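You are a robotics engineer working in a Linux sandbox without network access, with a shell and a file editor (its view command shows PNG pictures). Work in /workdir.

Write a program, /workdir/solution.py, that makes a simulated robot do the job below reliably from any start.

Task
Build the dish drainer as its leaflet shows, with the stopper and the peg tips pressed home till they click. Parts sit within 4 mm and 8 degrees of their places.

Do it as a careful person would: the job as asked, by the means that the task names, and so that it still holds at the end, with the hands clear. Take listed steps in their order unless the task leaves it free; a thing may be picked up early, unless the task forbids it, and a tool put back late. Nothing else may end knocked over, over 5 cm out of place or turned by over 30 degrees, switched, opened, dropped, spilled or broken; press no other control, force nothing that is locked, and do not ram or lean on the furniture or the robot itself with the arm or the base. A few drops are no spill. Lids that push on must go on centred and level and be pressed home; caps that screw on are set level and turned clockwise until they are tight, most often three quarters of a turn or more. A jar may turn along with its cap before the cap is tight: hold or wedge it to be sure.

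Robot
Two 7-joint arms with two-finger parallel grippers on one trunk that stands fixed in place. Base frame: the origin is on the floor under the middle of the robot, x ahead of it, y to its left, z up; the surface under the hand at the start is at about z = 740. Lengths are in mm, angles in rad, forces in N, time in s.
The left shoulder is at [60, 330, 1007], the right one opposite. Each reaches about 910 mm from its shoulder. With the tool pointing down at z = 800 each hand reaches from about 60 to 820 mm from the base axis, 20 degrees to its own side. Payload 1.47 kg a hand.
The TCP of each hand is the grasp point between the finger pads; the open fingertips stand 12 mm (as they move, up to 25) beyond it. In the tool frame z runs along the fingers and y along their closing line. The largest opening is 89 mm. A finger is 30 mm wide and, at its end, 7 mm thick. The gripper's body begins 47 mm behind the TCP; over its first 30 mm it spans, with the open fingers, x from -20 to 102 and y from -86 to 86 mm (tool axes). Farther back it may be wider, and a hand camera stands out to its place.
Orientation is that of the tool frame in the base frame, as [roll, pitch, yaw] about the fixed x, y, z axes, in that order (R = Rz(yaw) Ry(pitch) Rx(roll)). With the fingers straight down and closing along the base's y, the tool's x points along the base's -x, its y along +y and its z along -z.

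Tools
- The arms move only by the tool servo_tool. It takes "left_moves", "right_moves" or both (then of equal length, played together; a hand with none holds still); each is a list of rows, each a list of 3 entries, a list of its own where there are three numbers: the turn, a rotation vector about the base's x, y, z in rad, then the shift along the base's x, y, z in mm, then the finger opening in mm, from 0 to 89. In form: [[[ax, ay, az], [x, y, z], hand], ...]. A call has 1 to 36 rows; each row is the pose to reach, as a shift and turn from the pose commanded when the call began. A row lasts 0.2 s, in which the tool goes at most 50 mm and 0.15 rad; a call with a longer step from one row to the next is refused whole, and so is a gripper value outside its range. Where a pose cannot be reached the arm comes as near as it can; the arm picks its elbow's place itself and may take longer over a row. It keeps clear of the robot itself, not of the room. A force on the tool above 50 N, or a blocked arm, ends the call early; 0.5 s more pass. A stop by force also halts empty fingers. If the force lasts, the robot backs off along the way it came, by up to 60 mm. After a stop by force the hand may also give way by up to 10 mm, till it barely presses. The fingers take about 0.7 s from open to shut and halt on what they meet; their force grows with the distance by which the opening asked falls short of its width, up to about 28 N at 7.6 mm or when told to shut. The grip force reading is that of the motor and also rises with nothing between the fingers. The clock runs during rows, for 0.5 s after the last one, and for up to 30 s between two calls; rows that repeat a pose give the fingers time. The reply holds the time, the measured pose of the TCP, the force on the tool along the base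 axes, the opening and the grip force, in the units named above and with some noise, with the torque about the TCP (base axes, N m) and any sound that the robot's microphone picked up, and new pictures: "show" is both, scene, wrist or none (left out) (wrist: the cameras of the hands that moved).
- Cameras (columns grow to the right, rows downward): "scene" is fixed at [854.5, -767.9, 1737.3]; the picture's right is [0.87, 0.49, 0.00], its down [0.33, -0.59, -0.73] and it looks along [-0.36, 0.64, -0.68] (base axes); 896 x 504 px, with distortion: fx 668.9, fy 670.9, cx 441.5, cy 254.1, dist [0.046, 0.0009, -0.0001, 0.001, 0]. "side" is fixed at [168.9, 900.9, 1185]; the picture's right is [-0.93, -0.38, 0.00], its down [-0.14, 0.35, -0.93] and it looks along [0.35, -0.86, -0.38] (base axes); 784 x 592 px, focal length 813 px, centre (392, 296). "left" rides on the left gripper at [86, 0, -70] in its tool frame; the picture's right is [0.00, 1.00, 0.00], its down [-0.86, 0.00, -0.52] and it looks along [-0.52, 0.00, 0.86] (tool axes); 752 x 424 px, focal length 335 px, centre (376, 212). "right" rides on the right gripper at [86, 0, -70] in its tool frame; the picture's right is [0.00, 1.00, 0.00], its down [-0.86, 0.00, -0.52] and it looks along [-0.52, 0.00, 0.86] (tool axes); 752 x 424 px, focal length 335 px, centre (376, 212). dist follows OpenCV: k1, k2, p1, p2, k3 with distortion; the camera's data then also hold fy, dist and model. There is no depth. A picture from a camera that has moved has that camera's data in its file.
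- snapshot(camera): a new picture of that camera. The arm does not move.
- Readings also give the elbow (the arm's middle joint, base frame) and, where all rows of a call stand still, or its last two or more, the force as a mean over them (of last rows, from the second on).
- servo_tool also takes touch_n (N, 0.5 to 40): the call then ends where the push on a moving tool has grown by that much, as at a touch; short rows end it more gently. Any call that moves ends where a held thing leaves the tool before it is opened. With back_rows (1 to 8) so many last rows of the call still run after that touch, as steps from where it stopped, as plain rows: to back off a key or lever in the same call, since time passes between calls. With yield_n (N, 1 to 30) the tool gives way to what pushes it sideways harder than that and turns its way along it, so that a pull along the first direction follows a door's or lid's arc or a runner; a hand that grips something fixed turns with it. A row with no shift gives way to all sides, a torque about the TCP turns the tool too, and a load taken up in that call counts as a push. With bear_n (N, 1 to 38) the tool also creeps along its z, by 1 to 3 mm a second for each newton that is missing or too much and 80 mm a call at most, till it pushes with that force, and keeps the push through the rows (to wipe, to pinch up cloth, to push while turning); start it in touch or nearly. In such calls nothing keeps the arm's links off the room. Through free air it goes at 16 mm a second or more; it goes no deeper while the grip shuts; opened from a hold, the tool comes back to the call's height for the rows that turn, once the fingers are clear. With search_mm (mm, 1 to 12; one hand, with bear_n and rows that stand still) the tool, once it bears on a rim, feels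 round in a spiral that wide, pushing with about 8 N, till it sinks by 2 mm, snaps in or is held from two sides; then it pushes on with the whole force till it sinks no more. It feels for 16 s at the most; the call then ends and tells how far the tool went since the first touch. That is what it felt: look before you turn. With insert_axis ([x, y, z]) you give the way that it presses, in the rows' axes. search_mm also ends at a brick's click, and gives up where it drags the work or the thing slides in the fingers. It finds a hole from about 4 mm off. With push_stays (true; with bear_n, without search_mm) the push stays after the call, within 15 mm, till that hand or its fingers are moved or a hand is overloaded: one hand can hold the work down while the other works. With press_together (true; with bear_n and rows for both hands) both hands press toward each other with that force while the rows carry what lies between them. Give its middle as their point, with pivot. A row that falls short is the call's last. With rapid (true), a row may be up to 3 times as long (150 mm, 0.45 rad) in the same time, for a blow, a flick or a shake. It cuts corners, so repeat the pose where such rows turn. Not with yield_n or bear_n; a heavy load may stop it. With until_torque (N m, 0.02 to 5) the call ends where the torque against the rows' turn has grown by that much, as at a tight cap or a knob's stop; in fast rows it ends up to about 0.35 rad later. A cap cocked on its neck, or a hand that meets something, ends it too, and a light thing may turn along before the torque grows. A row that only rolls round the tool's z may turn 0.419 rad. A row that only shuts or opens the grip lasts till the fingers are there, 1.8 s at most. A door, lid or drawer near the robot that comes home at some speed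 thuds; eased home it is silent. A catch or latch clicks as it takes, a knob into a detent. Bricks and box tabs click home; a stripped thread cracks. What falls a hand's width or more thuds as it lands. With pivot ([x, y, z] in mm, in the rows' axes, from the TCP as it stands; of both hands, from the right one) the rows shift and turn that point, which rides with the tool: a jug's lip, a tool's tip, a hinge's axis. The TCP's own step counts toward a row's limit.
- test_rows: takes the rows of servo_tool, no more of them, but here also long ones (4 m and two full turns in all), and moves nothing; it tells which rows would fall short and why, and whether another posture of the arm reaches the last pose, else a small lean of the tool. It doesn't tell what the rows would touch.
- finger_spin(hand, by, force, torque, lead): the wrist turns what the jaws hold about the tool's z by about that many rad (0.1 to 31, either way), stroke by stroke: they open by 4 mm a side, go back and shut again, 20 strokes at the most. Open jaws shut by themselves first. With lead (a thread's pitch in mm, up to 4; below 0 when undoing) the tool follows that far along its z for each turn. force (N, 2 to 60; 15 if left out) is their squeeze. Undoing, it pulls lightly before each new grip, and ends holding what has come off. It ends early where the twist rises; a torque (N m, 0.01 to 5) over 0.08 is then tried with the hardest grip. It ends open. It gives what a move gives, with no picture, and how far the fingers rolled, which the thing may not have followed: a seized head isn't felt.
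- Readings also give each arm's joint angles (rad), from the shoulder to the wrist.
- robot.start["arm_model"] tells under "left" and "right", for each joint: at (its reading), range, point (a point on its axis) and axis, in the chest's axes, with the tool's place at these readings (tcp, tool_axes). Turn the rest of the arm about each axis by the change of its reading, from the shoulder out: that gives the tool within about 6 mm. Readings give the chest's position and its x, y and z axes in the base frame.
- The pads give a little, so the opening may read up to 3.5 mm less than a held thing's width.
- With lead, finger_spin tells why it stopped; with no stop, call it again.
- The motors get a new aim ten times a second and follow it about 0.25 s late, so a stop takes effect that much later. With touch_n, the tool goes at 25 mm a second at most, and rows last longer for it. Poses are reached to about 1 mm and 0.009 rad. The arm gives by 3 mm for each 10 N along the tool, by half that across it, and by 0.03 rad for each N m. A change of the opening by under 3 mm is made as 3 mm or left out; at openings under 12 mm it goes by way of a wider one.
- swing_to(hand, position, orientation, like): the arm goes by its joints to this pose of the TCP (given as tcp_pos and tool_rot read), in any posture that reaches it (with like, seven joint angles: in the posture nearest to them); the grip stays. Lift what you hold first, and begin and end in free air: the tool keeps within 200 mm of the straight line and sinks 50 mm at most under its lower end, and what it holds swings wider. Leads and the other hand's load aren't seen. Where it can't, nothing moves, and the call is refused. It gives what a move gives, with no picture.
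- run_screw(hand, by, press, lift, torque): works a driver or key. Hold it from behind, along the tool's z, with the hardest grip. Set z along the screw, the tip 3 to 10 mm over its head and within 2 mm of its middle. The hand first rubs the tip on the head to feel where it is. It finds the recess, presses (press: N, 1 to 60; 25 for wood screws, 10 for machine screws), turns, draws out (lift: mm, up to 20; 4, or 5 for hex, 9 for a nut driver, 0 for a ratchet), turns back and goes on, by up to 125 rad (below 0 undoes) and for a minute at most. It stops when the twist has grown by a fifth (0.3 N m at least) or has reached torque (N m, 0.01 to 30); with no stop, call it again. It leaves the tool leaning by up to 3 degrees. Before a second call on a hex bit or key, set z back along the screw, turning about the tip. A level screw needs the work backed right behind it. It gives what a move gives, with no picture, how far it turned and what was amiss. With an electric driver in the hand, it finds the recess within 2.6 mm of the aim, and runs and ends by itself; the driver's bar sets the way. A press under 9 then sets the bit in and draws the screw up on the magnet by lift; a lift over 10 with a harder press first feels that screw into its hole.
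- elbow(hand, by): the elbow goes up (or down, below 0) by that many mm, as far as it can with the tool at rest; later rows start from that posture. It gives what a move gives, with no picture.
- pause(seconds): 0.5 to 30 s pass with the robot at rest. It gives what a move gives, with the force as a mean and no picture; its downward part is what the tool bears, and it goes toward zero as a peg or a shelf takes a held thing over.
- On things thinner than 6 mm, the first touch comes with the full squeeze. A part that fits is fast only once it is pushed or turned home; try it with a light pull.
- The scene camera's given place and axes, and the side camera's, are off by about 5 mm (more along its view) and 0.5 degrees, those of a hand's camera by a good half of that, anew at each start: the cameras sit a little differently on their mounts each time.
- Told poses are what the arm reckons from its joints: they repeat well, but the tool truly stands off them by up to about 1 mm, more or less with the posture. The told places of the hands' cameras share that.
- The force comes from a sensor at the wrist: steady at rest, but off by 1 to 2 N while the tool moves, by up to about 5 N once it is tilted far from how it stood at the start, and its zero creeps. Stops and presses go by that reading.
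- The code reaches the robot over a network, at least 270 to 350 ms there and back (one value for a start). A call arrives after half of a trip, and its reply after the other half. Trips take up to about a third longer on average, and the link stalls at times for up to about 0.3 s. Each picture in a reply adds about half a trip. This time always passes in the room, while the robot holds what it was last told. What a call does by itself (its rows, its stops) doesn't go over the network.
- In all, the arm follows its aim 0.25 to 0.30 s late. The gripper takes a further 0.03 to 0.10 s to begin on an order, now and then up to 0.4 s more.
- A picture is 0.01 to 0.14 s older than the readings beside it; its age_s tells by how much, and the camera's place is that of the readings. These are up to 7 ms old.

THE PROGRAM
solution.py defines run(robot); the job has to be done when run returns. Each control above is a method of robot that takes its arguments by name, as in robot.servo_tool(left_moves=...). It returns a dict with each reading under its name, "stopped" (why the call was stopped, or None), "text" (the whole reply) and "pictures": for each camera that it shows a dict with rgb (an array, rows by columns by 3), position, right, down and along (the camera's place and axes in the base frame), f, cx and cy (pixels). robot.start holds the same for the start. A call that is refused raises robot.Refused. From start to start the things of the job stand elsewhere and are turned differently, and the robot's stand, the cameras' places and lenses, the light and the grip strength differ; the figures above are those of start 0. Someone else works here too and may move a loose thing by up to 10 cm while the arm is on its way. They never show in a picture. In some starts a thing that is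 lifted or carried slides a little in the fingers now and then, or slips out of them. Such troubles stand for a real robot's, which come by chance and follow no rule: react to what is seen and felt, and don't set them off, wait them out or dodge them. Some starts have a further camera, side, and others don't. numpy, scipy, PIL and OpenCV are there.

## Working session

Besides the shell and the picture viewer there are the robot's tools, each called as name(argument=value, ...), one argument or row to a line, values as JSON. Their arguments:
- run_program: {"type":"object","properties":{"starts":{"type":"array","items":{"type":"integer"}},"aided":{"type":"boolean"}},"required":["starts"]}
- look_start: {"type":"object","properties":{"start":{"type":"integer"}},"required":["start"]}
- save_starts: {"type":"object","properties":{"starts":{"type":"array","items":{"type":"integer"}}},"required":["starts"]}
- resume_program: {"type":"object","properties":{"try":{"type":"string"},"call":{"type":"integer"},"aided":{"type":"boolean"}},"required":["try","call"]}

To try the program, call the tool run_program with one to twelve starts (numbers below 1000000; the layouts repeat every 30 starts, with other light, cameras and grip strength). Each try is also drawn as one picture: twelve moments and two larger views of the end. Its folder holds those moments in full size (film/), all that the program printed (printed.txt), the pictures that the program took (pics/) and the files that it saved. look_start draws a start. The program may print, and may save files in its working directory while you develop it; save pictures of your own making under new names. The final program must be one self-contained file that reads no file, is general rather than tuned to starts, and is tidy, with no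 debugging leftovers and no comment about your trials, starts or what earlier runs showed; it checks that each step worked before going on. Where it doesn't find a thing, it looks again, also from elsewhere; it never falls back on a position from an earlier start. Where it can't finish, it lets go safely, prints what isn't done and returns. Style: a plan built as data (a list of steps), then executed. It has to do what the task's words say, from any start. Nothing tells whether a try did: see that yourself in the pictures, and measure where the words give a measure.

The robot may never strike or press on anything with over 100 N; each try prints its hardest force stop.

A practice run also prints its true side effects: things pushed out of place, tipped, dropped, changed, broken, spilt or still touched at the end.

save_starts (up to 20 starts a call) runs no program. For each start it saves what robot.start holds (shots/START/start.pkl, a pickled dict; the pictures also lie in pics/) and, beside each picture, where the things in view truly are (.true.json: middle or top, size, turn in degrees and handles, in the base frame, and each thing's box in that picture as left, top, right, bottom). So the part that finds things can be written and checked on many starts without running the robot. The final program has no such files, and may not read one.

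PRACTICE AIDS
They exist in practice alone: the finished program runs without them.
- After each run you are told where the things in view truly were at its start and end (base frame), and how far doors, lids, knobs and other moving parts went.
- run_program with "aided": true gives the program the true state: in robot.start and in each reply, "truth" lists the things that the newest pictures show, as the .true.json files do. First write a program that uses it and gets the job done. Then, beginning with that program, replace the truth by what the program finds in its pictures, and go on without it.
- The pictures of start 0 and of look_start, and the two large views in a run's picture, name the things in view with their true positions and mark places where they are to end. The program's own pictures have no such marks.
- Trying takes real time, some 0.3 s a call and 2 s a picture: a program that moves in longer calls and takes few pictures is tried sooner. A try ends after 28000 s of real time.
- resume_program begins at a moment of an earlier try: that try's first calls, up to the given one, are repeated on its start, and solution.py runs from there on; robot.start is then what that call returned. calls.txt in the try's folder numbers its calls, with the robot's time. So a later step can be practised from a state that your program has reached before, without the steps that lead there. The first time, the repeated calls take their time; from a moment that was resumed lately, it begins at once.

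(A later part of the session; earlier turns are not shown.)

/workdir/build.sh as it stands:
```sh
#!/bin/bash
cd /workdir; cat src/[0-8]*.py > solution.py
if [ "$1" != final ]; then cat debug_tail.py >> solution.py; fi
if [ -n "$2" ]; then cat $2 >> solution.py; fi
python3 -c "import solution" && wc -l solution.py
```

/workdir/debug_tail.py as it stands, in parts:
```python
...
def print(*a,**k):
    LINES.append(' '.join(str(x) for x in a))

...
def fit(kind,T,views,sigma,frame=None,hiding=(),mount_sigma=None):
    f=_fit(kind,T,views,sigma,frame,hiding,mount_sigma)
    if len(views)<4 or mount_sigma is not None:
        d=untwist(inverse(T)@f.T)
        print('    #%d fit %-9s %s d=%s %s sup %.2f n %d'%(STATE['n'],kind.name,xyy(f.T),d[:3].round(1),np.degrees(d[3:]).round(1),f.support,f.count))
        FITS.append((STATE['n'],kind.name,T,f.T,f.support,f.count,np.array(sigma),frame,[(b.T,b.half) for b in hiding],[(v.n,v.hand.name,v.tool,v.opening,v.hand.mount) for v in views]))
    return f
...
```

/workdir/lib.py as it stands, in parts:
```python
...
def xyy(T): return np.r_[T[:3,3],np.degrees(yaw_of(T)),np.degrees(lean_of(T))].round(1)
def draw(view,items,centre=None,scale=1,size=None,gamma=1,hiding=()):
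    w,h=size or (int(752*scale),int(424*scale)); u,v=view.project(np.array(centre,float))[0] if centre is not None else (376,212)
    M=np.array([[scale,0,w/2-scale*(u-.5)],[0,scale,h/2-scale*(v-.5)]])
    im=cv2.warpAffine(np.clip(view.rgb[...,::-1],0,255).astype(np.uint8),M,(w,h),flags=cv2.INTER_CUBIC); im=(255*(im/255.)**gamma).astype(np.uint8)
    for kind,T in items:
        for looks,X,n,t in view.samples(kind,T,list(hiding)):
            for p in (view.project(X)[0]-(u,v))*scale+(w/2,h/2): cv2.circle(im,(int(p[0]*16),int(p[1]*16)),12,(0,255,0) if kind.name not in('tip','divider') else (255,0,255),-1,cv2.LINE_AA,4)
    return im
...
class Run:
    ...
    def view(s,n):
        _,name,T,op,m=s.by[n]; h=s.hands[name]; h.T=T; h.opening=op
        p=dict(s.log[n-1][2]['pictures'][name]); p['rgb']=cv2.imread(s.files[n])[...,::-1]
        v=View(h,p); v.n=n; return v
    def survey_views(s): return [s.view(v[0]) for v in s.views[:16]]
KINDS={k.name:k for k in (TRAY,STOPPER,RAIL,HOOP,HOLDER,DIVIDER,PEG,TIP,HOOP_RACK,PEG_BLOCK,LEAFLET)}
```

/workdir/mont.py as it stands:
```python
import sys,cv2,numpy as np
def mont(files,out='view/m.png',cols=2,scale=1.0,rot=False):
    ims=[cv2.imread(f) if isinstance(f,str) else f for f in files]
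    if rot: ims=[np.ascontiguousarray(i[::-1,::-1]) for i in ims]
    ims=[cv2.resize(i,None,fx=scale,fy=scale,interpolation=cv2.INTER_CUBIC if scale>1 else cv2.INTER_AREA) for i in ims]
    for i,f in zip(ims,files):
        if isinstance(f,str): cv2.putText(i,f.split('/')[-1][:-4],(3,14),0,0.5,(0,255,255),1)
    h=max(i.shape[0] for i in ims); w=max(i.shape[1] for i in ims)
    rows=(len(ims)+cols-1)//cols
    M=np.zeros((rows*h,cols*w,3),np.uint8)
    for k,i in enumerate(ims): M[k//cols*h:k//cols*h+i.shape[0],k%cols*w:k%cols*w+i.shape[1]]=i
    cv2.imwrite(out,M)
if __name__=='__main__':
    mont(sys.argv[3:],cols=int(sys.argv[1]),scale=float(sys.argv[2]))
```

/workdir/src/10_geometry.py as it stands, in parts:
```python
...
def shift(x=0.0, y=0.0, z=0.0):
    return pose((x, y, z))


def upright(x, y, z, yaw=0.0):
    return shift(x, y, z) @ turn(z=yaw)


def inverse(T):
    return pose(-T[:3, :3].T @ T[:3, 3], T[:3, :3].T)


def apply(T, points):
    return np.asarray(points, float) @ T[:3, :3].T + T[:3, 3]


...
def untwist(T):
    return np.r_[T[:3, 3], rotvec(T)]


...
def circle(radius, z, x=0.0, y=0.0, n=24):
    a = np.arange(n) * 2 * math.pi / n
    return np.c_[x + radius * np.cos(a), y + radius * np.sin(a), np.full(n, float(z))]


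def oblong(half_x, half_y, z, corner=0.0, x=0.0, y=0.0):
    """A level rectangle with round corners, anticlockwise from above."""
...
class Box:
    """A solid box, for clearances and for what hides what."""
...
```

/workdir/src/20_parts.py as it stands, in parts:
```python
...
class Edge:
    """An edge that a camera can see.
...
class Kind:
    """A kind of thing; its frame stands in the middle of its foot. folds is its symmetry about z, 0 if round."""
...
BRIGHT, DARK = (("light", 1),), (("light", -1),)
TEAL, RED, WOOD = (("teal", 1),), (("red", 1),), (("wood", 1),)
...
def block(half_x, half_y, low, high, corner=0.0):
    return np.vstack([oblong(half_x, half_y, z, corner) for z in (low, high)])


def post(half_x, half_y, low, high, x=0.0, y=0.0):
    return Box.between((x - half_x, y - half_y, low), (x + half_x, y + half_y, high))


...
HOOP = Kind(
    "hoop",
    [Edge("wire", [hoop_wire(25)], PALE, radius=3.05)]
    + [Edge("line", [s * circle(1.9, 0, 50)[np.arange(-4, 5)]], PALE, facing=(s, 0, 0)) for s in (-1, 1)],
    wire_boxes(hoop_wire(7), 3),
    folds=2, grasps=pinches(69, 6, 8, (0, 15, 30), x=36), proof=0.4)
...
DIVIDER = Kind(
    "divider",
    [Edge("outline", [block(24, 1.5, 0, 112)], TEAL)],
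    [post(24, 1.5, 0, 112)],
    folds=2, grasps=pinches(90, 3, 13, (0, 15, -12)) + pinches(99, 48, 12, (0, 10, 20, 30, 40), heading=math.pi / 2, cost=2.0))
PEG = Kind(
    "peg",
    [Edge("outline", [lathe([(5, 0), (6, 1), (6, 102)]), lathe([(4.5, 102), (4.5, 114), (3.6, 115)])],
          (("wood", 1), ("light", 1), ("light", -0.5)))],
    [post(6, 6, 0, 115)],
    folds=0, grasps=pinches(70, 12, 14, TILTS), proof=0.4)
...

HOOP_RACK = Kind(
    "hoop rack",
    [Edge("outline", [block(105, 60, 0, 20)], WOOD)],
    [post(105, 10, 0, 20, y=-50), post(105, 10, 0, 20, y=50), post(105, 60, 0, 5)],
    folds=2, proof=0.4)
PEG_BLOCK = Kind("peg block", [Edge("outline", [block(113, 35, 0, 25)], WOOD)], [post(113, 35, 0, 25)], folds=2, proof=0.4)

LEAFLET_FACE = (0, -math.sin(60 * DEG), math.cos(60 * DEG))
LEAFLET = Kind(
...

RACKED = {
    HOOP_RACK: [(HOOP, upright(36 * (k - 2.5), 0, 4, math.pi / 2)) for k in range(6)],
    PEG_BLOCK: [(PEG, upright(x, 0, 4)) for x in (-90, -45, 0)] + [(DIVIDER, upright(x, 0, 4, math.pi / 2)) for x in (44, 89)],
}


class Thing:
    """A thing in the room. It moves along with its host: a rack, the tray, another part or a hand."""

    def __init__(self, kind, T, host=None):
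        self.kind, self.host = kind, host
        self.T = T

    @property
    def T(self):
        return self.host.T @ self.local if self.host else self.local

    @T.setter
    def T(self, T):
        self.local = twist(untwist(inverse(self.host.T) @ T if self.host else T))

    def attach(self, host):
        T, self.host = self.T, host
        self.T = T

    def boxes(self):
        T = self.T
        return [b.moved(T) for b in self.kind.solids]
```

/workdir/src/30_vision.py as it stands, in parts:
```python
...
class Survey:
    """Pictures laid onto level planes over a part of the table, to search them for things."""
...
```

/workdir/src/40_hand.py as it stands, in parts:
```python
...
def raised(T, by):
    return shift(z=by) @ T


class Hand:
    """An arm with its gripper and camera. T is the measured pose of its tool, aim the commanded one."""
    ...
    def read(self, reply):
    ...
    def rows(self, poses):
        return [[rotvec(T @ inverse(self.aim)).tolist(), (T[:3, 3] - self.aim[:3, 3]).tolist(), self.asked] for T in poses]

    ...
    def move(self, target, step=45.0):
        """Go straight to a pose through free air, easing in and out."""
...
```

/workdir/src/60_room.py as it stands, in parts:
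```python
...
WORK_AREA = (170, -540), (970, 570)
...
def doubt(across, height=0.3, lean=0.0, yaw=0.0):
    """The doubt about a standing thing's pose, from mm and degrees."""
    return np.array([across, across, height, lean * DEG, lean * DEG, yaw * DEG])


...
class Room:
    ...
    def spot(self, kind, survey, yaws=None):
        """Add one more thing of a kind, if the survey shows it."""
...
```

```bash
cd /workdir && cat > v1.py <<'E'
from lib import *
ims=[]
for name,ns in (('012_start9',(212,215)),('012_start2',(156,159))):
    R=Run(name)
    for n in ns:
        v=R.view(n); items=[(KINDS[f[1]],f[3]) for f in R.fits if f[0]==n]
        ims.append(draw(v,items[:1]))
mont(ims)
E
python3 v1.py
```

```text
(no output)
```

View /workdir/view/m.png

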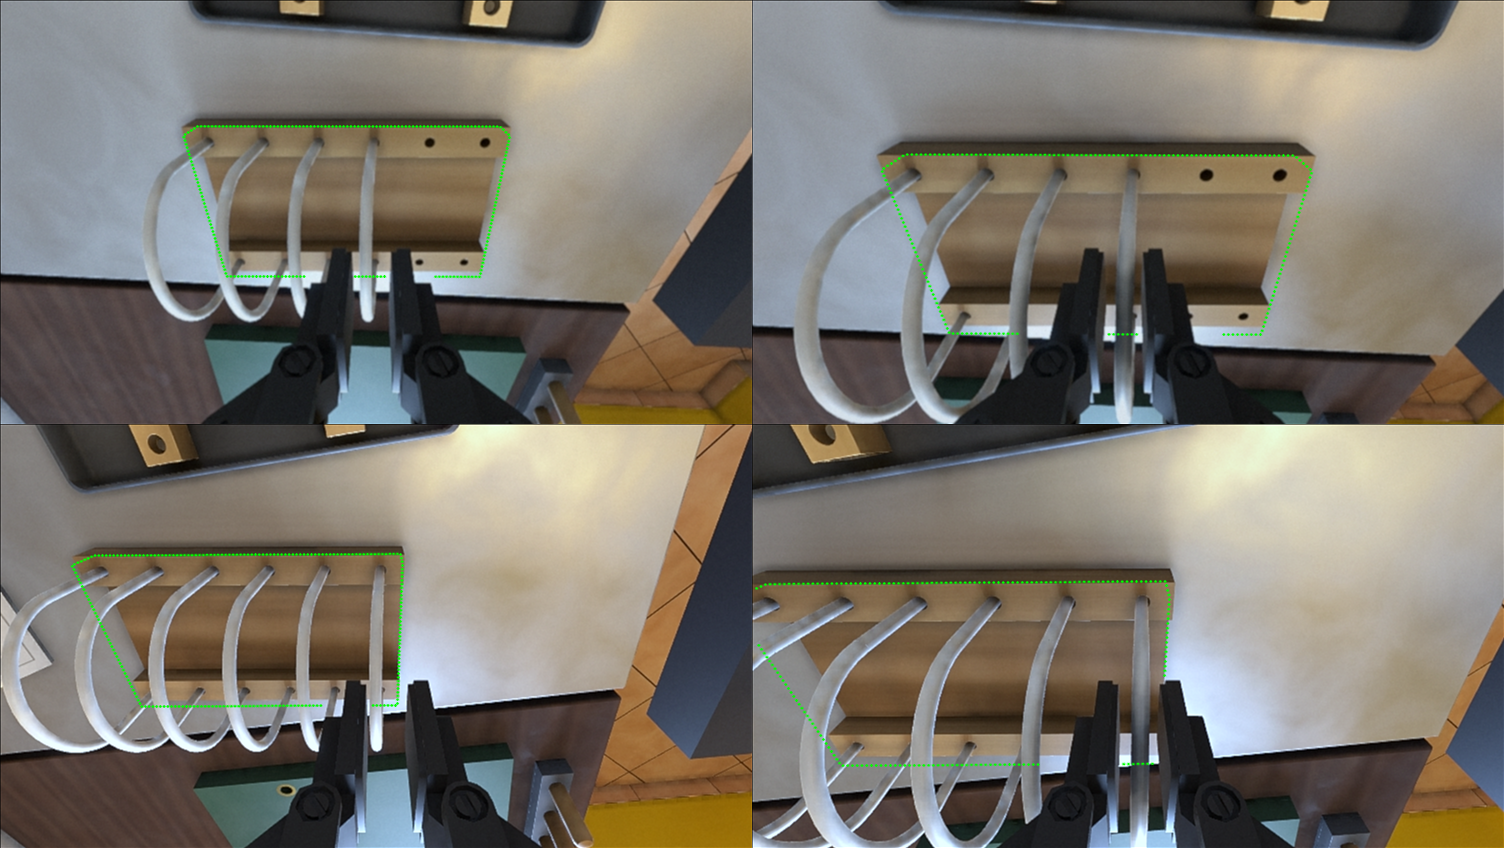

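```bash
cd /workdir && cat > lg.sh <<'E'
#!/bin/bash
# lg.sh run 'from pattern' lines [nofit]
f=$(ls -d /workdir/runs/$1 | tail -1)/out.txt
if [ -n "$4" ]; then grep -v '^ *File\|^ *~\|^    [a-z]\| fit ' $f; else grep -v '^ *File\|^ *~\|^    [a-z]' $f; fi | grep -A$3 -m1 "$2" | sed 's/  */ /g' | cut -c1-190
E
chmod +x lg.sh; ./lg.sh 012_start10 '^hoop 1' 34; echo; ./lg.sh 012_start0 '^peg 1' 42
```

```text
hoop 1 in the rails
 pick left 0 1.2 -83
 #199 fit hoop rack [589.1 338.1 739.6 7.2 0. ] d=[ 0.9 4.7 -0.1] [-0. 0. 0.] sup 0.62 n 178
 #199 fit hoop [501.2 327. 743.6 -84.1 1.1] d=[0. 1.4 0. ] [-1.1 0. -1.3] sup 0.72 n 135
 #202 fit hoop rack [588. 340. 739.6 7.1 0. ] d=[-0.9 2. 0.1] [-0. -0. -0.1] sup 0.63 n 133
 #202 fit hoop [501.1 329.1 743.7 -84.1 1. ] d=[-0. 1. 0.] [ 0.2 -0. 0.1] sup 0.67 n 217
 gripped 6.1 [ 0.5 -1.4 0.3]
 #205 fit hoop [498.7 355. 799.6 -84.1 13.7] d=[-25.9 0.5 13.9] [ 0.1 13.8 -0. ] sup 0.51 n 55
 #205 fit hoop [500.5 328.7 785.7 -84.1 0.3] d=[ 0.4 -0.4 -0.1] [-0. -0.2 0. ] sup 0.38 n 97
 TROUBLE it is not in the fingers
Traceback (most recent call last):
<run_path>.Trouble: it is not in the fingers

During handling of the above exception, another exception occurred:

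Traceback (most recent call last):
RuntimeError: still held

cpu 39.0 calls 208

peg 1 in its socket
 pick right 0 0.2 18
 #395 fit peg block [ 485. -258.8 740. 2.8 0. ] d=[ 0.9 0.9 -0. ] [-0. -0. -0.1] sup 0.97 n 75
 #395 fit peg [ 395.1 -262.9 744. 17.8 0.2] d=[ 0.1 0.3 -0. ] [-0. 0.2 -0. ] sup 0.88 n 67
 #398 fit peg block [ 484.9 -258.9 740. 2.8 0. ] d=[-0.1 -0.1 0. ] [-0. 0. 0.] sup 0.97 n 45
 #398 fit peg [ 395.1 -263.1 743.9 17.8 0.2] d=[ 0. -0.1 -0.1] [ 0. 0. -0.] sup 0.90 n 132
 gripped 11.9 [-0.1 -0.1 -0.3]
 #401 fit peg [ 394.6 -263.4 797.8 17.9 0.4] d=[-0.8 0.1 -1. ] [-0.2 0. -0. ] sup 0.82 n 87
 #401 fit peg [ 394.8 -263.2 798.4 17.9 0.4] d=[-0.5 0.2 -0.4] [-0.1 0.3 0. ] sup 0.79 n 87
 #406 fit peg [522.6 40.2 792. 59.9 0.4] d=[-0.8 0.4 -1.1] [ 0. -0.1 -0. ] sup 0.88 n 88
 #406 fit peg [522.7 40.5 792.7 59.9 0.1] d=[-0.5 0.4 -0.4] [ 0. 0.3 -0. ] sup 0.88 n 86
 #406 fit tray [451.4 115. 739.9 -90. 0.1] d=[ 0. 0.1 -0. ] [-0. 0. -0.] sup 0.84 n 262
 #408 fit peg [523. 40.7 771.9 59.9 0.2] d=[-0.5 0.4 -0.6] [ 0. 0.1 -0. ] sup 0.86 n 87
 #408 fit peg [523.1 40.8 772.1 59.9 0.1] d=[-0.4 0.4 -0.3] [ 0. 0.3 -0. ] sup 0.87 n 86
 #408 fit tray [451. 115.5 740. -89.9 0.1] d=[-0.5 -0.5 0.1] [-0. -0. 0.1] sup 0.75 n 248
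 probe 0.0 0.0 0.0 True -5.2 [ 0.2 -0.7 0.2] [0.1 0.3]
 touch at 0.2 entry 23 [1. 0.2 0. ] [-0.7 0.8]
 pressed to 0.0 [ 1.5 -0.1 0.4] 
 #413 fit peg [523.7 41.6 744.5 60.4 0.4] d=[-0.2 -0.1 -0.4] [-0.1 0.2 0. ] sup 0.91 n 64
 seen at -0.4
 #416 fit peg [523.8 39.8 744.6 -89.6 0.2] d=[0.6 0.8 0.2] [0.1 0.5 0. ] sup 0.96 n 68
 rests [ 1.2 0.7 -0.3] [0. 0.2 0.3]
peg 2 in its socket
 pick right 0 0.2 3
 #421 fit peg block [ 484.7 -259.4 740. 2.8 0. ] d=[-0.3 -0.5 0. ] [ 0. 0. -0.] sup 0.97 n 105
 #421 fit peg [ 439.9 -261.4 744. 2.8 0.3] d=[ 0.2 0.2 -0. ] [-0. 0.3 -0. ] sup 0.78 n 64
 #424 fit peg block [ 484.7 -259. 740. 2.7 0. ] d=[ 0.1 0.4 -0. ] [-0. 0. -0.] sup 0.96 n 76
 #424 fit peg [ 440. -261.1 743.9 2.7 0.4] d=[ 0.1 -0.1 -0.1] [-0. 0.1 -0. ] sup 0.94 n 80
 gripped 11.9 [-0.4 -0.2 0. ]
 #427 fit peg [ 437.8 -261.2 798.8 2.7 1.1] d=[-1.5 0.3 -0.6] [-0.1 0.8 0. ] sup 0.60 n 83
 #427 fit peg [ 439.2 -261.2 799. 2.7 0.4] d=[-0.1 0.3 -0.4] [-0.1 0.1 0. ] sup 0.65 n 87
 #432 fit peg [450.5 40.9 793.2 59.9 0.4] d=[-0.2 0.2 -0.2] [-0.1 0.4 -0. ] sup 0.88 n 87
 #432 fit peg [450.4 40.9 793. 59.9 0.3] d=[-0.2 0.2 -0.4] [-0. 0.3 0. ] sup 0.88 n 87
 #432 fit tray [451.5 115.1 740. -89.9 0.1] d=[ 0.4 0.6 -0. ] [-0. 0. 0.] sup 0.75 n 208
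 #434 fit peg [451.5 40.4 771.1 60.4 0.4] d=[-0.2 0.2 -0.8] [-0.2 -0.1 -0. ] sup 0.90 n 89
 #434 fit peg [451.6 40.6 771.5 60.4 0.2] d=[ 0. 0.3 -0.4] [-0.1 0.1 0. ] sup 0.89 n 87
 #434 fit tray [451.5 115.4 740. -89.9 0.1] d=[-0.4 0. 0. ] [-0. -0. 0.] sup 0.64 n 205
 probe 0.0 0.0 0.0 True -5.2 [ 0. 0.1 -0.3] [0.1 0.1]
 touch at -0.2 entry 23 [ 0. -0.4 0.5] [-0.6 0.5]
 pressed to -0.4 [0.2 0.3 0.3] 
 #439 fit peg [452.4 41.9 744. 60. 0. ] d=[-0.8 -0. -0.4] [0. 0.6 0. ] sup 0.87 n 64
 seen at -0.8
 #442 fit peg [451.2 40.1 744.9 -90. 0.3] d=[0.2 0. 0.7] [0.5 0.3 0. ] sup 0.96 n 68
```

```bash
cd /workdir && ./lg.sh 012_start0 '^peg 3' 75 | grep -v 'fit tray\|fit peg block' | cut -c1-150
```

```text
peg 3 in its socket
 pick right 0 0.0 3
 #447 fit peg [ 484.4 -258.8 744. 2.7 0.1] d=[ 0.1 0.2 -0. ] [ 0. 0.1 -0. ] sup 0.66 n 68
 #450 fit peg [ 484.3 -258.8 743.8 2.7 0.5] d=[ 0.3 -0.1 -0.1] [-0. 0.4 -0. ] sup 0.80 n 131
 gripped 11.9 [-0.2 0. -0.2]
 #453 fit peg [ 482.6 -258.9 800.2 2.8 2.2] d=[-1.4 0.5 1.2] [-0. 2.1 -0. ] sup 0.60 n 85
 #453 fit peg [ 484.3 -258.9 798.7 2.8 0.2] d=[ 0.3 0.4 -0.2] [ 0. -0.1 -0. ] sup 0.64 n 87
 #459 fit peg [380. 41.6 794.6 45.4 0.8] d=[0.9 0.3 1.2] [0. 0.8 0. ] sup 0.89 n 86
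 #459 fit peg [379.5 41.1 793.3 45.4 0.2] d=[ 0.2 0.3 -0.1] [ 0. 0.1 -0. ] sup 0.88 n 86
 #461 fit peg [380.2 41.2 772.6 44.9 0.5] d=[0.8 0.3 0.9] [0. 0.6 0. ] sup 0.85 n 87
 #461 fit peg [379.8 40.8 771.5 44.9 0.2] d=[ 0.3 0.3 -0.2] [-0. -0. -0.] sup 0.86 n 87
 probe 0.0 0.0 0.0 False -3.5 [0.4 1.1 0.4] [-1.1 -0.3]
 touch at -0.2 entry 23 [-0.9 2.3 0.9] [-1.1 -0.3]
 pressed to -0.6 [-0.5 3.3 0.7] 
 #466 fit peg [380.6 40.8 744.7 45.1 1.4] d=[1.4 0.4 0.4] [ 0. -1. -0.] sup 0.77 n 95
 seen at -0.1
 #469 fit peg [379.6 39.8 743.9 -90. 0.4] d=[-2. -1.5 -0.7] [-0.8 -0.7 -0. ] sup 0.93 n 68
 rests [-1.9 0. -0.9] [ 0.2 -0.3 0. ]
tip 1 on its peg
 pick right 6 2.2 30
 #476 fit tip [ 358. -326. 740. 30. 0.] d=[ 0.1 1.1 -0.1] [-0. 0. -0.] sup 0.94 n 47
 #479 fit tip [ 358. -326.4 739.7 30. 0. ] d=[-0.2 -0.4 -0.2] [-0. 0. -0.] sup 0.67 n 67
 gripped 15.5 [ 0.1 -0.1 -0.2]
 #482 fit tip [ 355.3 -327.8 772.6 29.8 3.6] d=[-3.2 0. -1.2] [ 0. 3.5 -0. ] sup 0.66 n 30
 #482 fit tip [ 357.5 -326.8 773.9 29.8 0.3] d=[-0.7 -0.1 0.1] [-0. 0.2 0. ] sup 0.64 n 29
 #486 fit tip [507.2 36.5 883.4 0.5 3.8] d=[-2.7 0.1 -0.8] [ 0. 4. -0.] sup 0.74 n 29
 #486 fit tip [509.2 36.3 884.3 0.5 0. ] d=[-0.6 -0.1 0.2] [-0. 0.2 0. ] sup 0.70 n 30
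 #486 fit peg [524.2 38.1 744.7 -89.6 1.3] d=[-1.9 -0. 0.1] [ 0. -1.5 0. ] sup 0.60 n 72
 #488 fit tip [523.1 40.4 862.6 0.5 1.4] d=[-1.1 0.3 -0.1] [ 0. 0.9 -0. ] sup 0.89 n 37
 #488 fit tip [523.7 40.5 862.9 0.6 1.3] d=[-0.5 0.4 0.3] [ 0. 0.2 -0. ] sup 0.88 n 37
 #488 fit peg [524.1 38.5 744.6 -89.3 1.2] d=[-0.5 0. -0. ] [-0. 0.1 -0. ] sup 0.70 n 72
 probe 0.0 0.0 0.0 True -5.5 [ 0.2 0. -0.2] [-0.2 0.1]
 touch at 2.0 entry 13 [0.1 0. 1.2] [-0.9 0.7]
 #492 heard: snap
 pressed to -0.1 [ 0.2 -0.1 19. ] snap
 #493 fit tip [526.5 42.6 846.6 0.9 0.6] d=[-0.5 0. 0.2] [ 0. 0.6 -0. ] sup 0.79 n 37
 seen at 0.0
 TROUBLE the right hand fell short of its aim
 pick left 0 3.0 -105
 #514 fit tip [ 359.3 -153.9 740.2 -105. 0. ] d=[-0.1 -0.4 -0.1] [-0. 0. 0.] sup 0.82 n 45
 #517 fit tip [ 358.8 -154. 740.1 -105. 0. ] d=[ 0.2 -0.5 -0.1] [0. 0. 0.] sup 0.49 n 69
 gripped 15.5 [-0.3 -0.6 0.3]
 #520 fit tip [ 359.3 -151.7 772.6 -105. 3.2] d=[-2.7 0.1 -1.4] [0. 3.3 0. ] sup 0.61 n 32
 #520 fit tip [ 358.7 -153.6 774. -105. 0.1] d=[-0.8 -0. -0. ] [-0. 0.2 -0. ] sup 0.55 n 30
 #526 fit tip [364.3 185.6 884.6 0.1 2. ] d=[-1.1 -0. -0.3] [-0. 1.7 -0. ] sup 0.64 n 31
 #526 fit tip [365. 185.5 885.1 0.1 1.2] d=[-0.4 -0.1 0.2] [-0. 0.1 -0. ] sup 0.63 n 30
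 #526 fit peg [379.5 187.8 744.4 90.3 1.1] d=[-0. -0. 0.] [-0. -0. 0.] sup 0.06 n 29
 #528 fit tip [377.5 185.8 861.1 0.2 3.7] d=[-2.8 0.1 -2.1] [0. 3.6 0. ] sup 0.71 n 28
 #528 fit tip [379.7 185.6 863.1 0.1 1.2] d=[-0.5 -0.1 -0.1] [-0. 0.2 -0. ] sup 0.53 n 31
 #528 fit peg [379.5 187.8 744.4 90.3 1.1] d=[-0. -0. -0.] [ 0. -0. 0.] sup 0.04 n 45
 probe 0.0 0.0 0.0 True -5.2 [-0.2 -0.6 0.3] [ 0.2 -0.3]
 touch at -6.6 entry 13 [-0.6 -0.5 0.2] [-0.1 0.1]
 pressed to -14.1 [-0.5 -0.6 0.2] 
 #533 fit tip [379.2 185.4 832.5 0.6 1.2] d=[-0.2 0. 0.2] [ 0. 0.2 -0. ] sup 0.76 n 14
 seen at -13.9
 #534 heard: thud
 #536 fit tip [379.2 185.5 832.6 90.1 1.2] d=[-0. -0. -0.1] [ 0. 0. -0.] sup 0.01 n 21
 rests [ -0.5 0.4 -13.7] [ 0.2 -0. -0.2]
tip 2 on its peg
 pick left 0 1.5 0
 #540 fit tip [376.8 184.1 847.1 0.5 0.6] d=[ 0. -0. -0.] [0. 0. 0.] sup 0.01 n 27
```

```bash
cd /workdir && cat > exp2.py <<'E'

def run(robot):
    r=robot.start; side='right'
    h=Hand.__new__(Hand); h.robot=robot; h.name=side; h.side=-1; h.heard=''; h.shoulder=np.array([60,-330,1007.]); h.read(r); h.aim=h.T; h.asked=6.0
    base=h.T
    def show(r,tag): builtins.print(tag,round(r['t'],1),(h.T[:3,3]-base[:3,3]).round(1),r[side+'_ft_force'],r[side+'_wrist_torque'],r.get('heard',''),r['stopped'],[l for l in r['text'].split('\n') if not l.startswith(('left','right','chest','t:','heard','stopped'))])
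    def call(poses,tag,**k):
        r=robot.servo_tool(right_moves=h.rows(poses),**k); h.read(r); h.aim=h.T; show(r,tag)
    h.move(shift(-1.5,-2.0,-1.5)@base)
    call([raised(h.aim,-k-1) for k in range(7)],'touch',touch_n=3)
    call([h.aim]*3,'search',bear_n=30,search_mm=5,insert_axis=[0,0,-1])
    robot.snapshot(camera=side)
    h.asked=28.0
    call([h.aim]*4,'open')
    call([raised(h.aim,20)]*2,'up')
    robot.snapshot(camera=side)
E
./build.sh dbg exp2.py
```

```text
1326 solution.py
```

resume_program(
  try="012_start1",
  call=89,
)

```text
start 1: the program ran to its end; ended at 222 s after 7 calls; force stops 0; side effects: none; picture: runs/013_start1/film.png
truly, at the start (base frame, mm): bamboo rail middle [334.0, 241.0, 750.0], turned -107.0 degrees; bamboo rail middle [316.0, -30.0, 750.0], turned -95.0 degrees; plate hoop middle [446.0, 374.0, 794.0], turned -9.0 degrees; plate hoop middle [482.0, 368.0, 794.0], turned -9.0 degrees; plate hoop middle [517.0, 362.0, 794.0], turned -9.0 degrees; plate hoop middle [553.0, 356.0, 794.0], turned -9.0 degrees; plate hoop middle [588.0, 351.0, 794.0], turned -9.0 degrees; plate hoop middle [624.0, 345.0, 794.0], turned -9.0 degrees; glass peg middle [531.0, -304.0, 801.0], turned 87.0 degrees; glass peg middle [486.0, -301.0, 801.0], turned 87.0 degrees; glass peg middle [441.0, -299.0, 801.0], turned 87.0 degrees; cream cutlery holder middle [584.0, -199.0, 790.0], turned 91.0 degrees; divider middle [575.0, -306.0, 800.0], turned -93.0 degrees; divider middle [619.0, -309.0, 800.0], turned -93.0 degrees; peg tip middle [319.0, -197.0, 750.0], turned 26.0 degrees; peg tip middle [286.0, -350.0, 750.0], turned -61.0 degrees
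truly, at the end (base frame, mm): bamboo rail middle [334.0, 241.0, 750.0], turned -107.0 degrees; bamboo rail middle [316.0, -30.0, 750.0], turned -95.0 degrees; plate hoop middle [446.0, 374.0, 794.0], turned -9.0 degrees; plate hoop middle [482.0, 368.0, 794.0], turned -9.0 degrees; plate hoop middle [517.0, 362.0, 794.0], turned -9.0 degrees; plate hoop middle [553.0, 356.0, 794.0], turned -9.0 degrees; plate hoop middle [588.0, 351.0, 794.0], turned -9.0 degrees; plate hoop middle [624.0, 345.0, 794.0], turned -9.0 degrees; glass peg middle [531.0, -304.0, 801.0], turned 87.0 degrees; glass peg middle [486.0, -301.0, 801.0], turned 87.0 degrees; glass peg middle [441.0, -299.0, 801.0], turned 87.0 degrees; cream cutlery holder middle [584.0, -199.0, 790.0], turned 91.0 degrees; divider middle [575.0, -306.0, 800.0], turned -93.0 degrees; divider middle [619.0, -309.0, 800.0], turned -93.0 degrees; peg tip middle [319.0, -197.0, 750.0], turned 26.0 degrees; peg tip middle [286.0, -350.0, 750.0], turned -61.0 degrees
touch 213.3 [-1.8 -2.6 -3. ] [0.0, 0.1, 0.2] [0.0, 0.0, 0.02]  stopped in row 5 (right hand): the force on the tool changed by as much as was asked; the commanded pose now lies on the row's line, as far along as the tool got []
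search 217.1 [  0.    0.9 -11.5] [-1.1, -0.2, 1.9] [0.13, -0.12, 0.02] snap stopped in row 3 (right hand): it sank and bears again, or is held from two sides; the commanded pose is now the measured one ['the right tool went since the first touch: [1.1, 2.5, -8.0]']
open 219.6 [  0.4   1.4 -11.9] [0.3, 0.1, 0.1] [0.01, 0.05, 0.01]  None []
up 220.9 [0.7 1.3 8.4] [0.2, 0.2, 0.0] [0.0, 0.02, 0.02]  None []
```

```bash
cd /workdir && cat > v1.py <<'E'
from lib import *
bars=[apply(shift(y=y),block(105,10,0,20)) for y in(-50,50)]
K=Kind('rack',[Edge('outline',bars+[block(100,45,0,4)],WOOD,trust=.5)]+[Edge('rim',[oblong(105,10,20,y=y)],WOOD+BRIGHT,trust=.5) for y in(-50,50)]+[Edge('rim',[circle(3.5,20,36*(k-2.5),y)],DARK) for k in range(6) for y in(-50,50)],HOOP_RACK.solids,2)
P=Kind('pb',[Edge('outline',[block(113,35,0,25)],WOOD),Edge('rim',[oblong(113,35,25)],WOOD+BRIGHT)]+[Edge('rim',[circle(6.4,25,x)],DARK) for x in(-90,-45,0)]+[Edge('rim',[oblong(1.9,35,25,x=x)],DARK) for x in(44,89)],PEG_BLOCK.solids,2)
ims=[]
R=Run('012_start0'); T=dict(R.things)['hoop rack']
ns=[f[0] for f in R.fits if f[1]=='hoop rack' and f[0]>100]
for n in ns[-2:]:
    v=R.view(n); f=fit(K,T,[v],doubt(1,yaw=.3)); print(xyy(T),xyy(f.T),f.support); ims.append(draw(v,[(K,f.T)]))
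T=dict(R.things)['peg block']
for n in (395,447):
    v=R.view(n); f=fit(P,T,[v],doubt(1,yaw=.3)); print(xyy(T),xyy(f.T),f.support); ims.append(draw(v,[(P,f.T)]))
mont(ims)
E
python3 v1.py
```

```text
[493.  385.  740.    4.3   0. ] [493.  385.  739.9   3.4   0. ] 0.7955848058129374
[493.  385.  740.    4.3   0. ] [492.7 385.4 739.9   3.3   0. ] 0.7463837824653423
[ 485.  -259.6  740.6    2.7    0. ] [ 485.3 -258.7  740.6    2.8    0. ] 0.7856864237035979
[ 485.  -259.6  740.6    2.7    0. ] [ 485.5 -258.9  740.7    2.7    0. ] 0.8488834249680771
```

View /workdir/view/m.png

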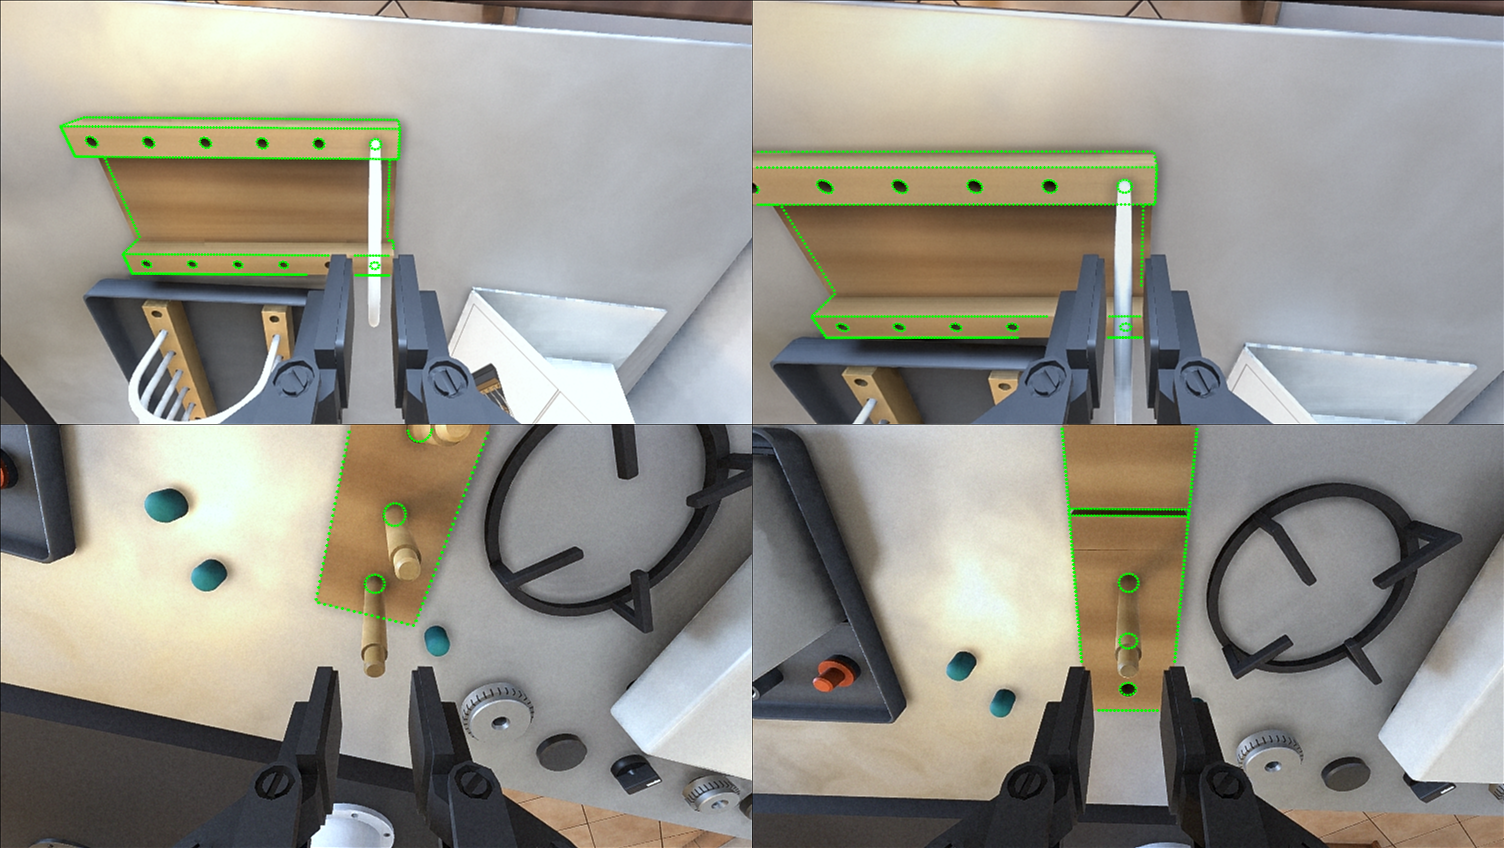

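```bash
cd /workdir && cat > ed.py <<'E'
def sub(f,a,b,n=1):
    f='/workdir/src/'+f if '/' not in f else f
    s=open(f).read(); assert a in s,(f,a); open(f,'w').write(s.replace(a,b,n))
def cut(f,a,b,new):
    f='/workdir/src/'+f if '/' not in f else f
    s=open(f).read(); i=s.index(a); j=s.index(b,i) if b else len(s); open(f,'w').write(s[:i]+new+s[j:])
E
python3 - <<'E'
from ed import *
cut('20_parts.py','HOOP_RACK = Kind(','LEAFLET_FACE','''RACK_HOLES = [36 * (k - 2.5) for k in range(6)]
HOOP_RACK = Kind(
    "hoop rack",
    [Edge("outline", [block(105, 10, 0, 20) + (0, y, 0) for y in (-50, 50)] + [block(105, 45, 0, 4)], WOOD, trust=0.4)]
    + [Edge("rim", [oblong(105, 10, 20, y=y)], WOOD + BRIGHT, trust=0.4) for y in (-50, 50)]
    + [Edge("rim", [circle(3.5, 20, x, y, n=12)], DARK) for x in RACK_HOLES for y in (-50, 50)],
    [post(105, 10, 0, 20, y=-50), post(105, 10, 0, 20, y=50), post(105, 60, 0, 5)],
    folds=2)

BLOCK_HOLES, BLOCK_SLOTS = (-90, -45, 0), (44, 89)
PEG_BLOCK = Kind(
    "peg block",
    [Edge("outline", [block(113, 35, 0, 25)], WOOD), Edge("rim", [oblong(113, 35, 25)], WOOD + BRIGHT, trust=0.5)]
    + [Edge("rim", [circle(6.3, 25, x)], DARK, trust=0.5) for x in BLOCK_HOLES],
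    [post(113, 35, 0, 25)],
    folds=2)

''')
cut('20_parts.py','RACKED = {','class Thing','''RACKED = {
    HOOP_RACK: [(HOOP, upright(x, 0, 4, math.pi / 2)) for x in RACK_HOLES],
    PEG_BLOCK: [(PEG, upright(x, 0, 4)) for x in BLOCK_HOLES] + [(DIVIDER, upright(x, 0, 4, math.pi / 2)) for x in BLOCK_SLOTS],
}


''')
E
cat > t5.py <<'E'
from lib import *
for name in sys.argv[2:]:
    R=Run(name); vs=R.survey_views(); th=[(n,T) for n,T in R.things]
    room=Room(); room.things=[Thing(KINDS[n],T) for n,T in th if n in('tray','leaflet','rail','holder')]
    S=Survey(vs,*WORK_AREA)
    for k in sys.argv[1].split(','):
        t=room.spot(KINDS[k],S); old=dict(th)[k]
        print(name,k,xyy(t.T),xyy(old),round(fit(t.kind,t.T,vs,doubt(1),hiding=room.boxes(t)).support,2),end=' | ')
        for f in R.fits:
            if f[1]==k and f[0]>80 and len(f[9])==1:
                g=fit(t.kind,t.T,[R.view(f[0])],doubt(1,yaw=.3),hiding=[Box(*b) for b in f[8]]); d=untwist(inverse(t.T)@g.T); print('%.1f,%.1f/%.2f'%(d[0],d[1],g.support),end=' ')
        print()
E
python3 t5.py 'hoop rack,peg block' 012_start{0,2,8,9,10}
```

```text
012_start0 hoop rack [ 492.8  385.2  739.5 -175.8    0. ] [493.  385.  740.    4.3   0. ] 0.77 | -0.2,0.3/0.83 -0.1,0.5/0.80 -0.3,0.5/0.81 -0.5,0.3/0.81 -0.3,0.6/0.86 0.1,0.6/0.81 -0.1,0.6/0.87 -0.1,0.4/0.84 0.1,0.6/0.90 -0.0,0.5/0.88 -0.1,0.3/0.91 0.2,-0.1/0.85 
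012_start0 peg block [ 485.  -259.5  740.9    2.7    0. ] [ 485.  -259.6  740.6    2.7    0. ] 0.79 | -0.3,0.2/0.88 -0.4,0.3/0.88 -0.5,-0.0/0.90 -0.7,0.0/0.88 0.4,0.8/0.95 0.4,0.7/0.95 0.0,0.1/0.96 0.4,0.5/0.94 -0.1,0.6/0.94 -0.3,0.6/0.92 
012_start2 hoop rack [540.  251.9 740.8  -7.7   0. ] [540.2 251.7 741.3  -7.7   0. ] 0.71 | 0.7,-0.2/0.79 0.6,-0.0/0.76 
012_start2 peg block [ 510.5 -365.   740.8   -1.2    0. ] [ 510.6 -365.1  740.6   -1.2    0. ] 0.79 | 
012_start8 hoop rack [589.5 332.2 739.8  -0.7   0. ] [589.9 332.2 739.9  -0.7   0. ] 0.71 | 0.6,0.1/0.79 1.0,-0.3/0.74 0.7,-1.4/0.82 1.0,-1.5/0.76 1.0,-1.3/0.79 0.9,-1.4/0.79 0.9,-1.4/0.81 1.0,-1.4/0.81 1.0,-1.3/0.80 1.3,-1.2/0.81 1.0,-1.2/0.81 1.5,-1.3/0.81 
012_start8 peg block [ 570.4 -311.   740.4   -1.2    0. ] [ 570.6 -311.   740.4   -1.2    0. ] 0.74 | -0.9,0.1/0.89 -0.6,0.0/0.88 -0.9,-0.1/0.88 -0.8,0.2/0.89 -0.3,-0.1/0.97 -0.2,0.1/0.97 -0.1,0.1/0.97 -0.1,0.2/0.96 -1.2,0.1/0.93 -0.7,0.3/0.94 
012_start9 hoop rack [ 525.3  308.6  740.2 -176.4    0. ] [525.6 309.1 740.2   3.5   0. ] 0.59 | 0.5,0.5/0.77 0.6,0.9/0.77 0.9,0.1/0.78 0.9,0.1/0.78 0.9,0.4/0.74 1.0,0.5/0.72 
012_start9 peg block [ 476.  -321.9  740.8    1.8    0. ] [ 476.  -321.8  740.6    1.8    0. ] 0.71 | 
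012_start10 hoop rack [588.8 333.1 739.3   7.2   0. ] [588.8 333.3 739.7   7.2   0. ] 0.75 | 0.1,-0.1/0.75 -0.1,-0.4/0.72 
012_start10 peg block [ 531.7 -269.   740.4   -0.2    0. ] [ 531.7 -269.   740.3   -0.3    0. ] 0.71 | 
```

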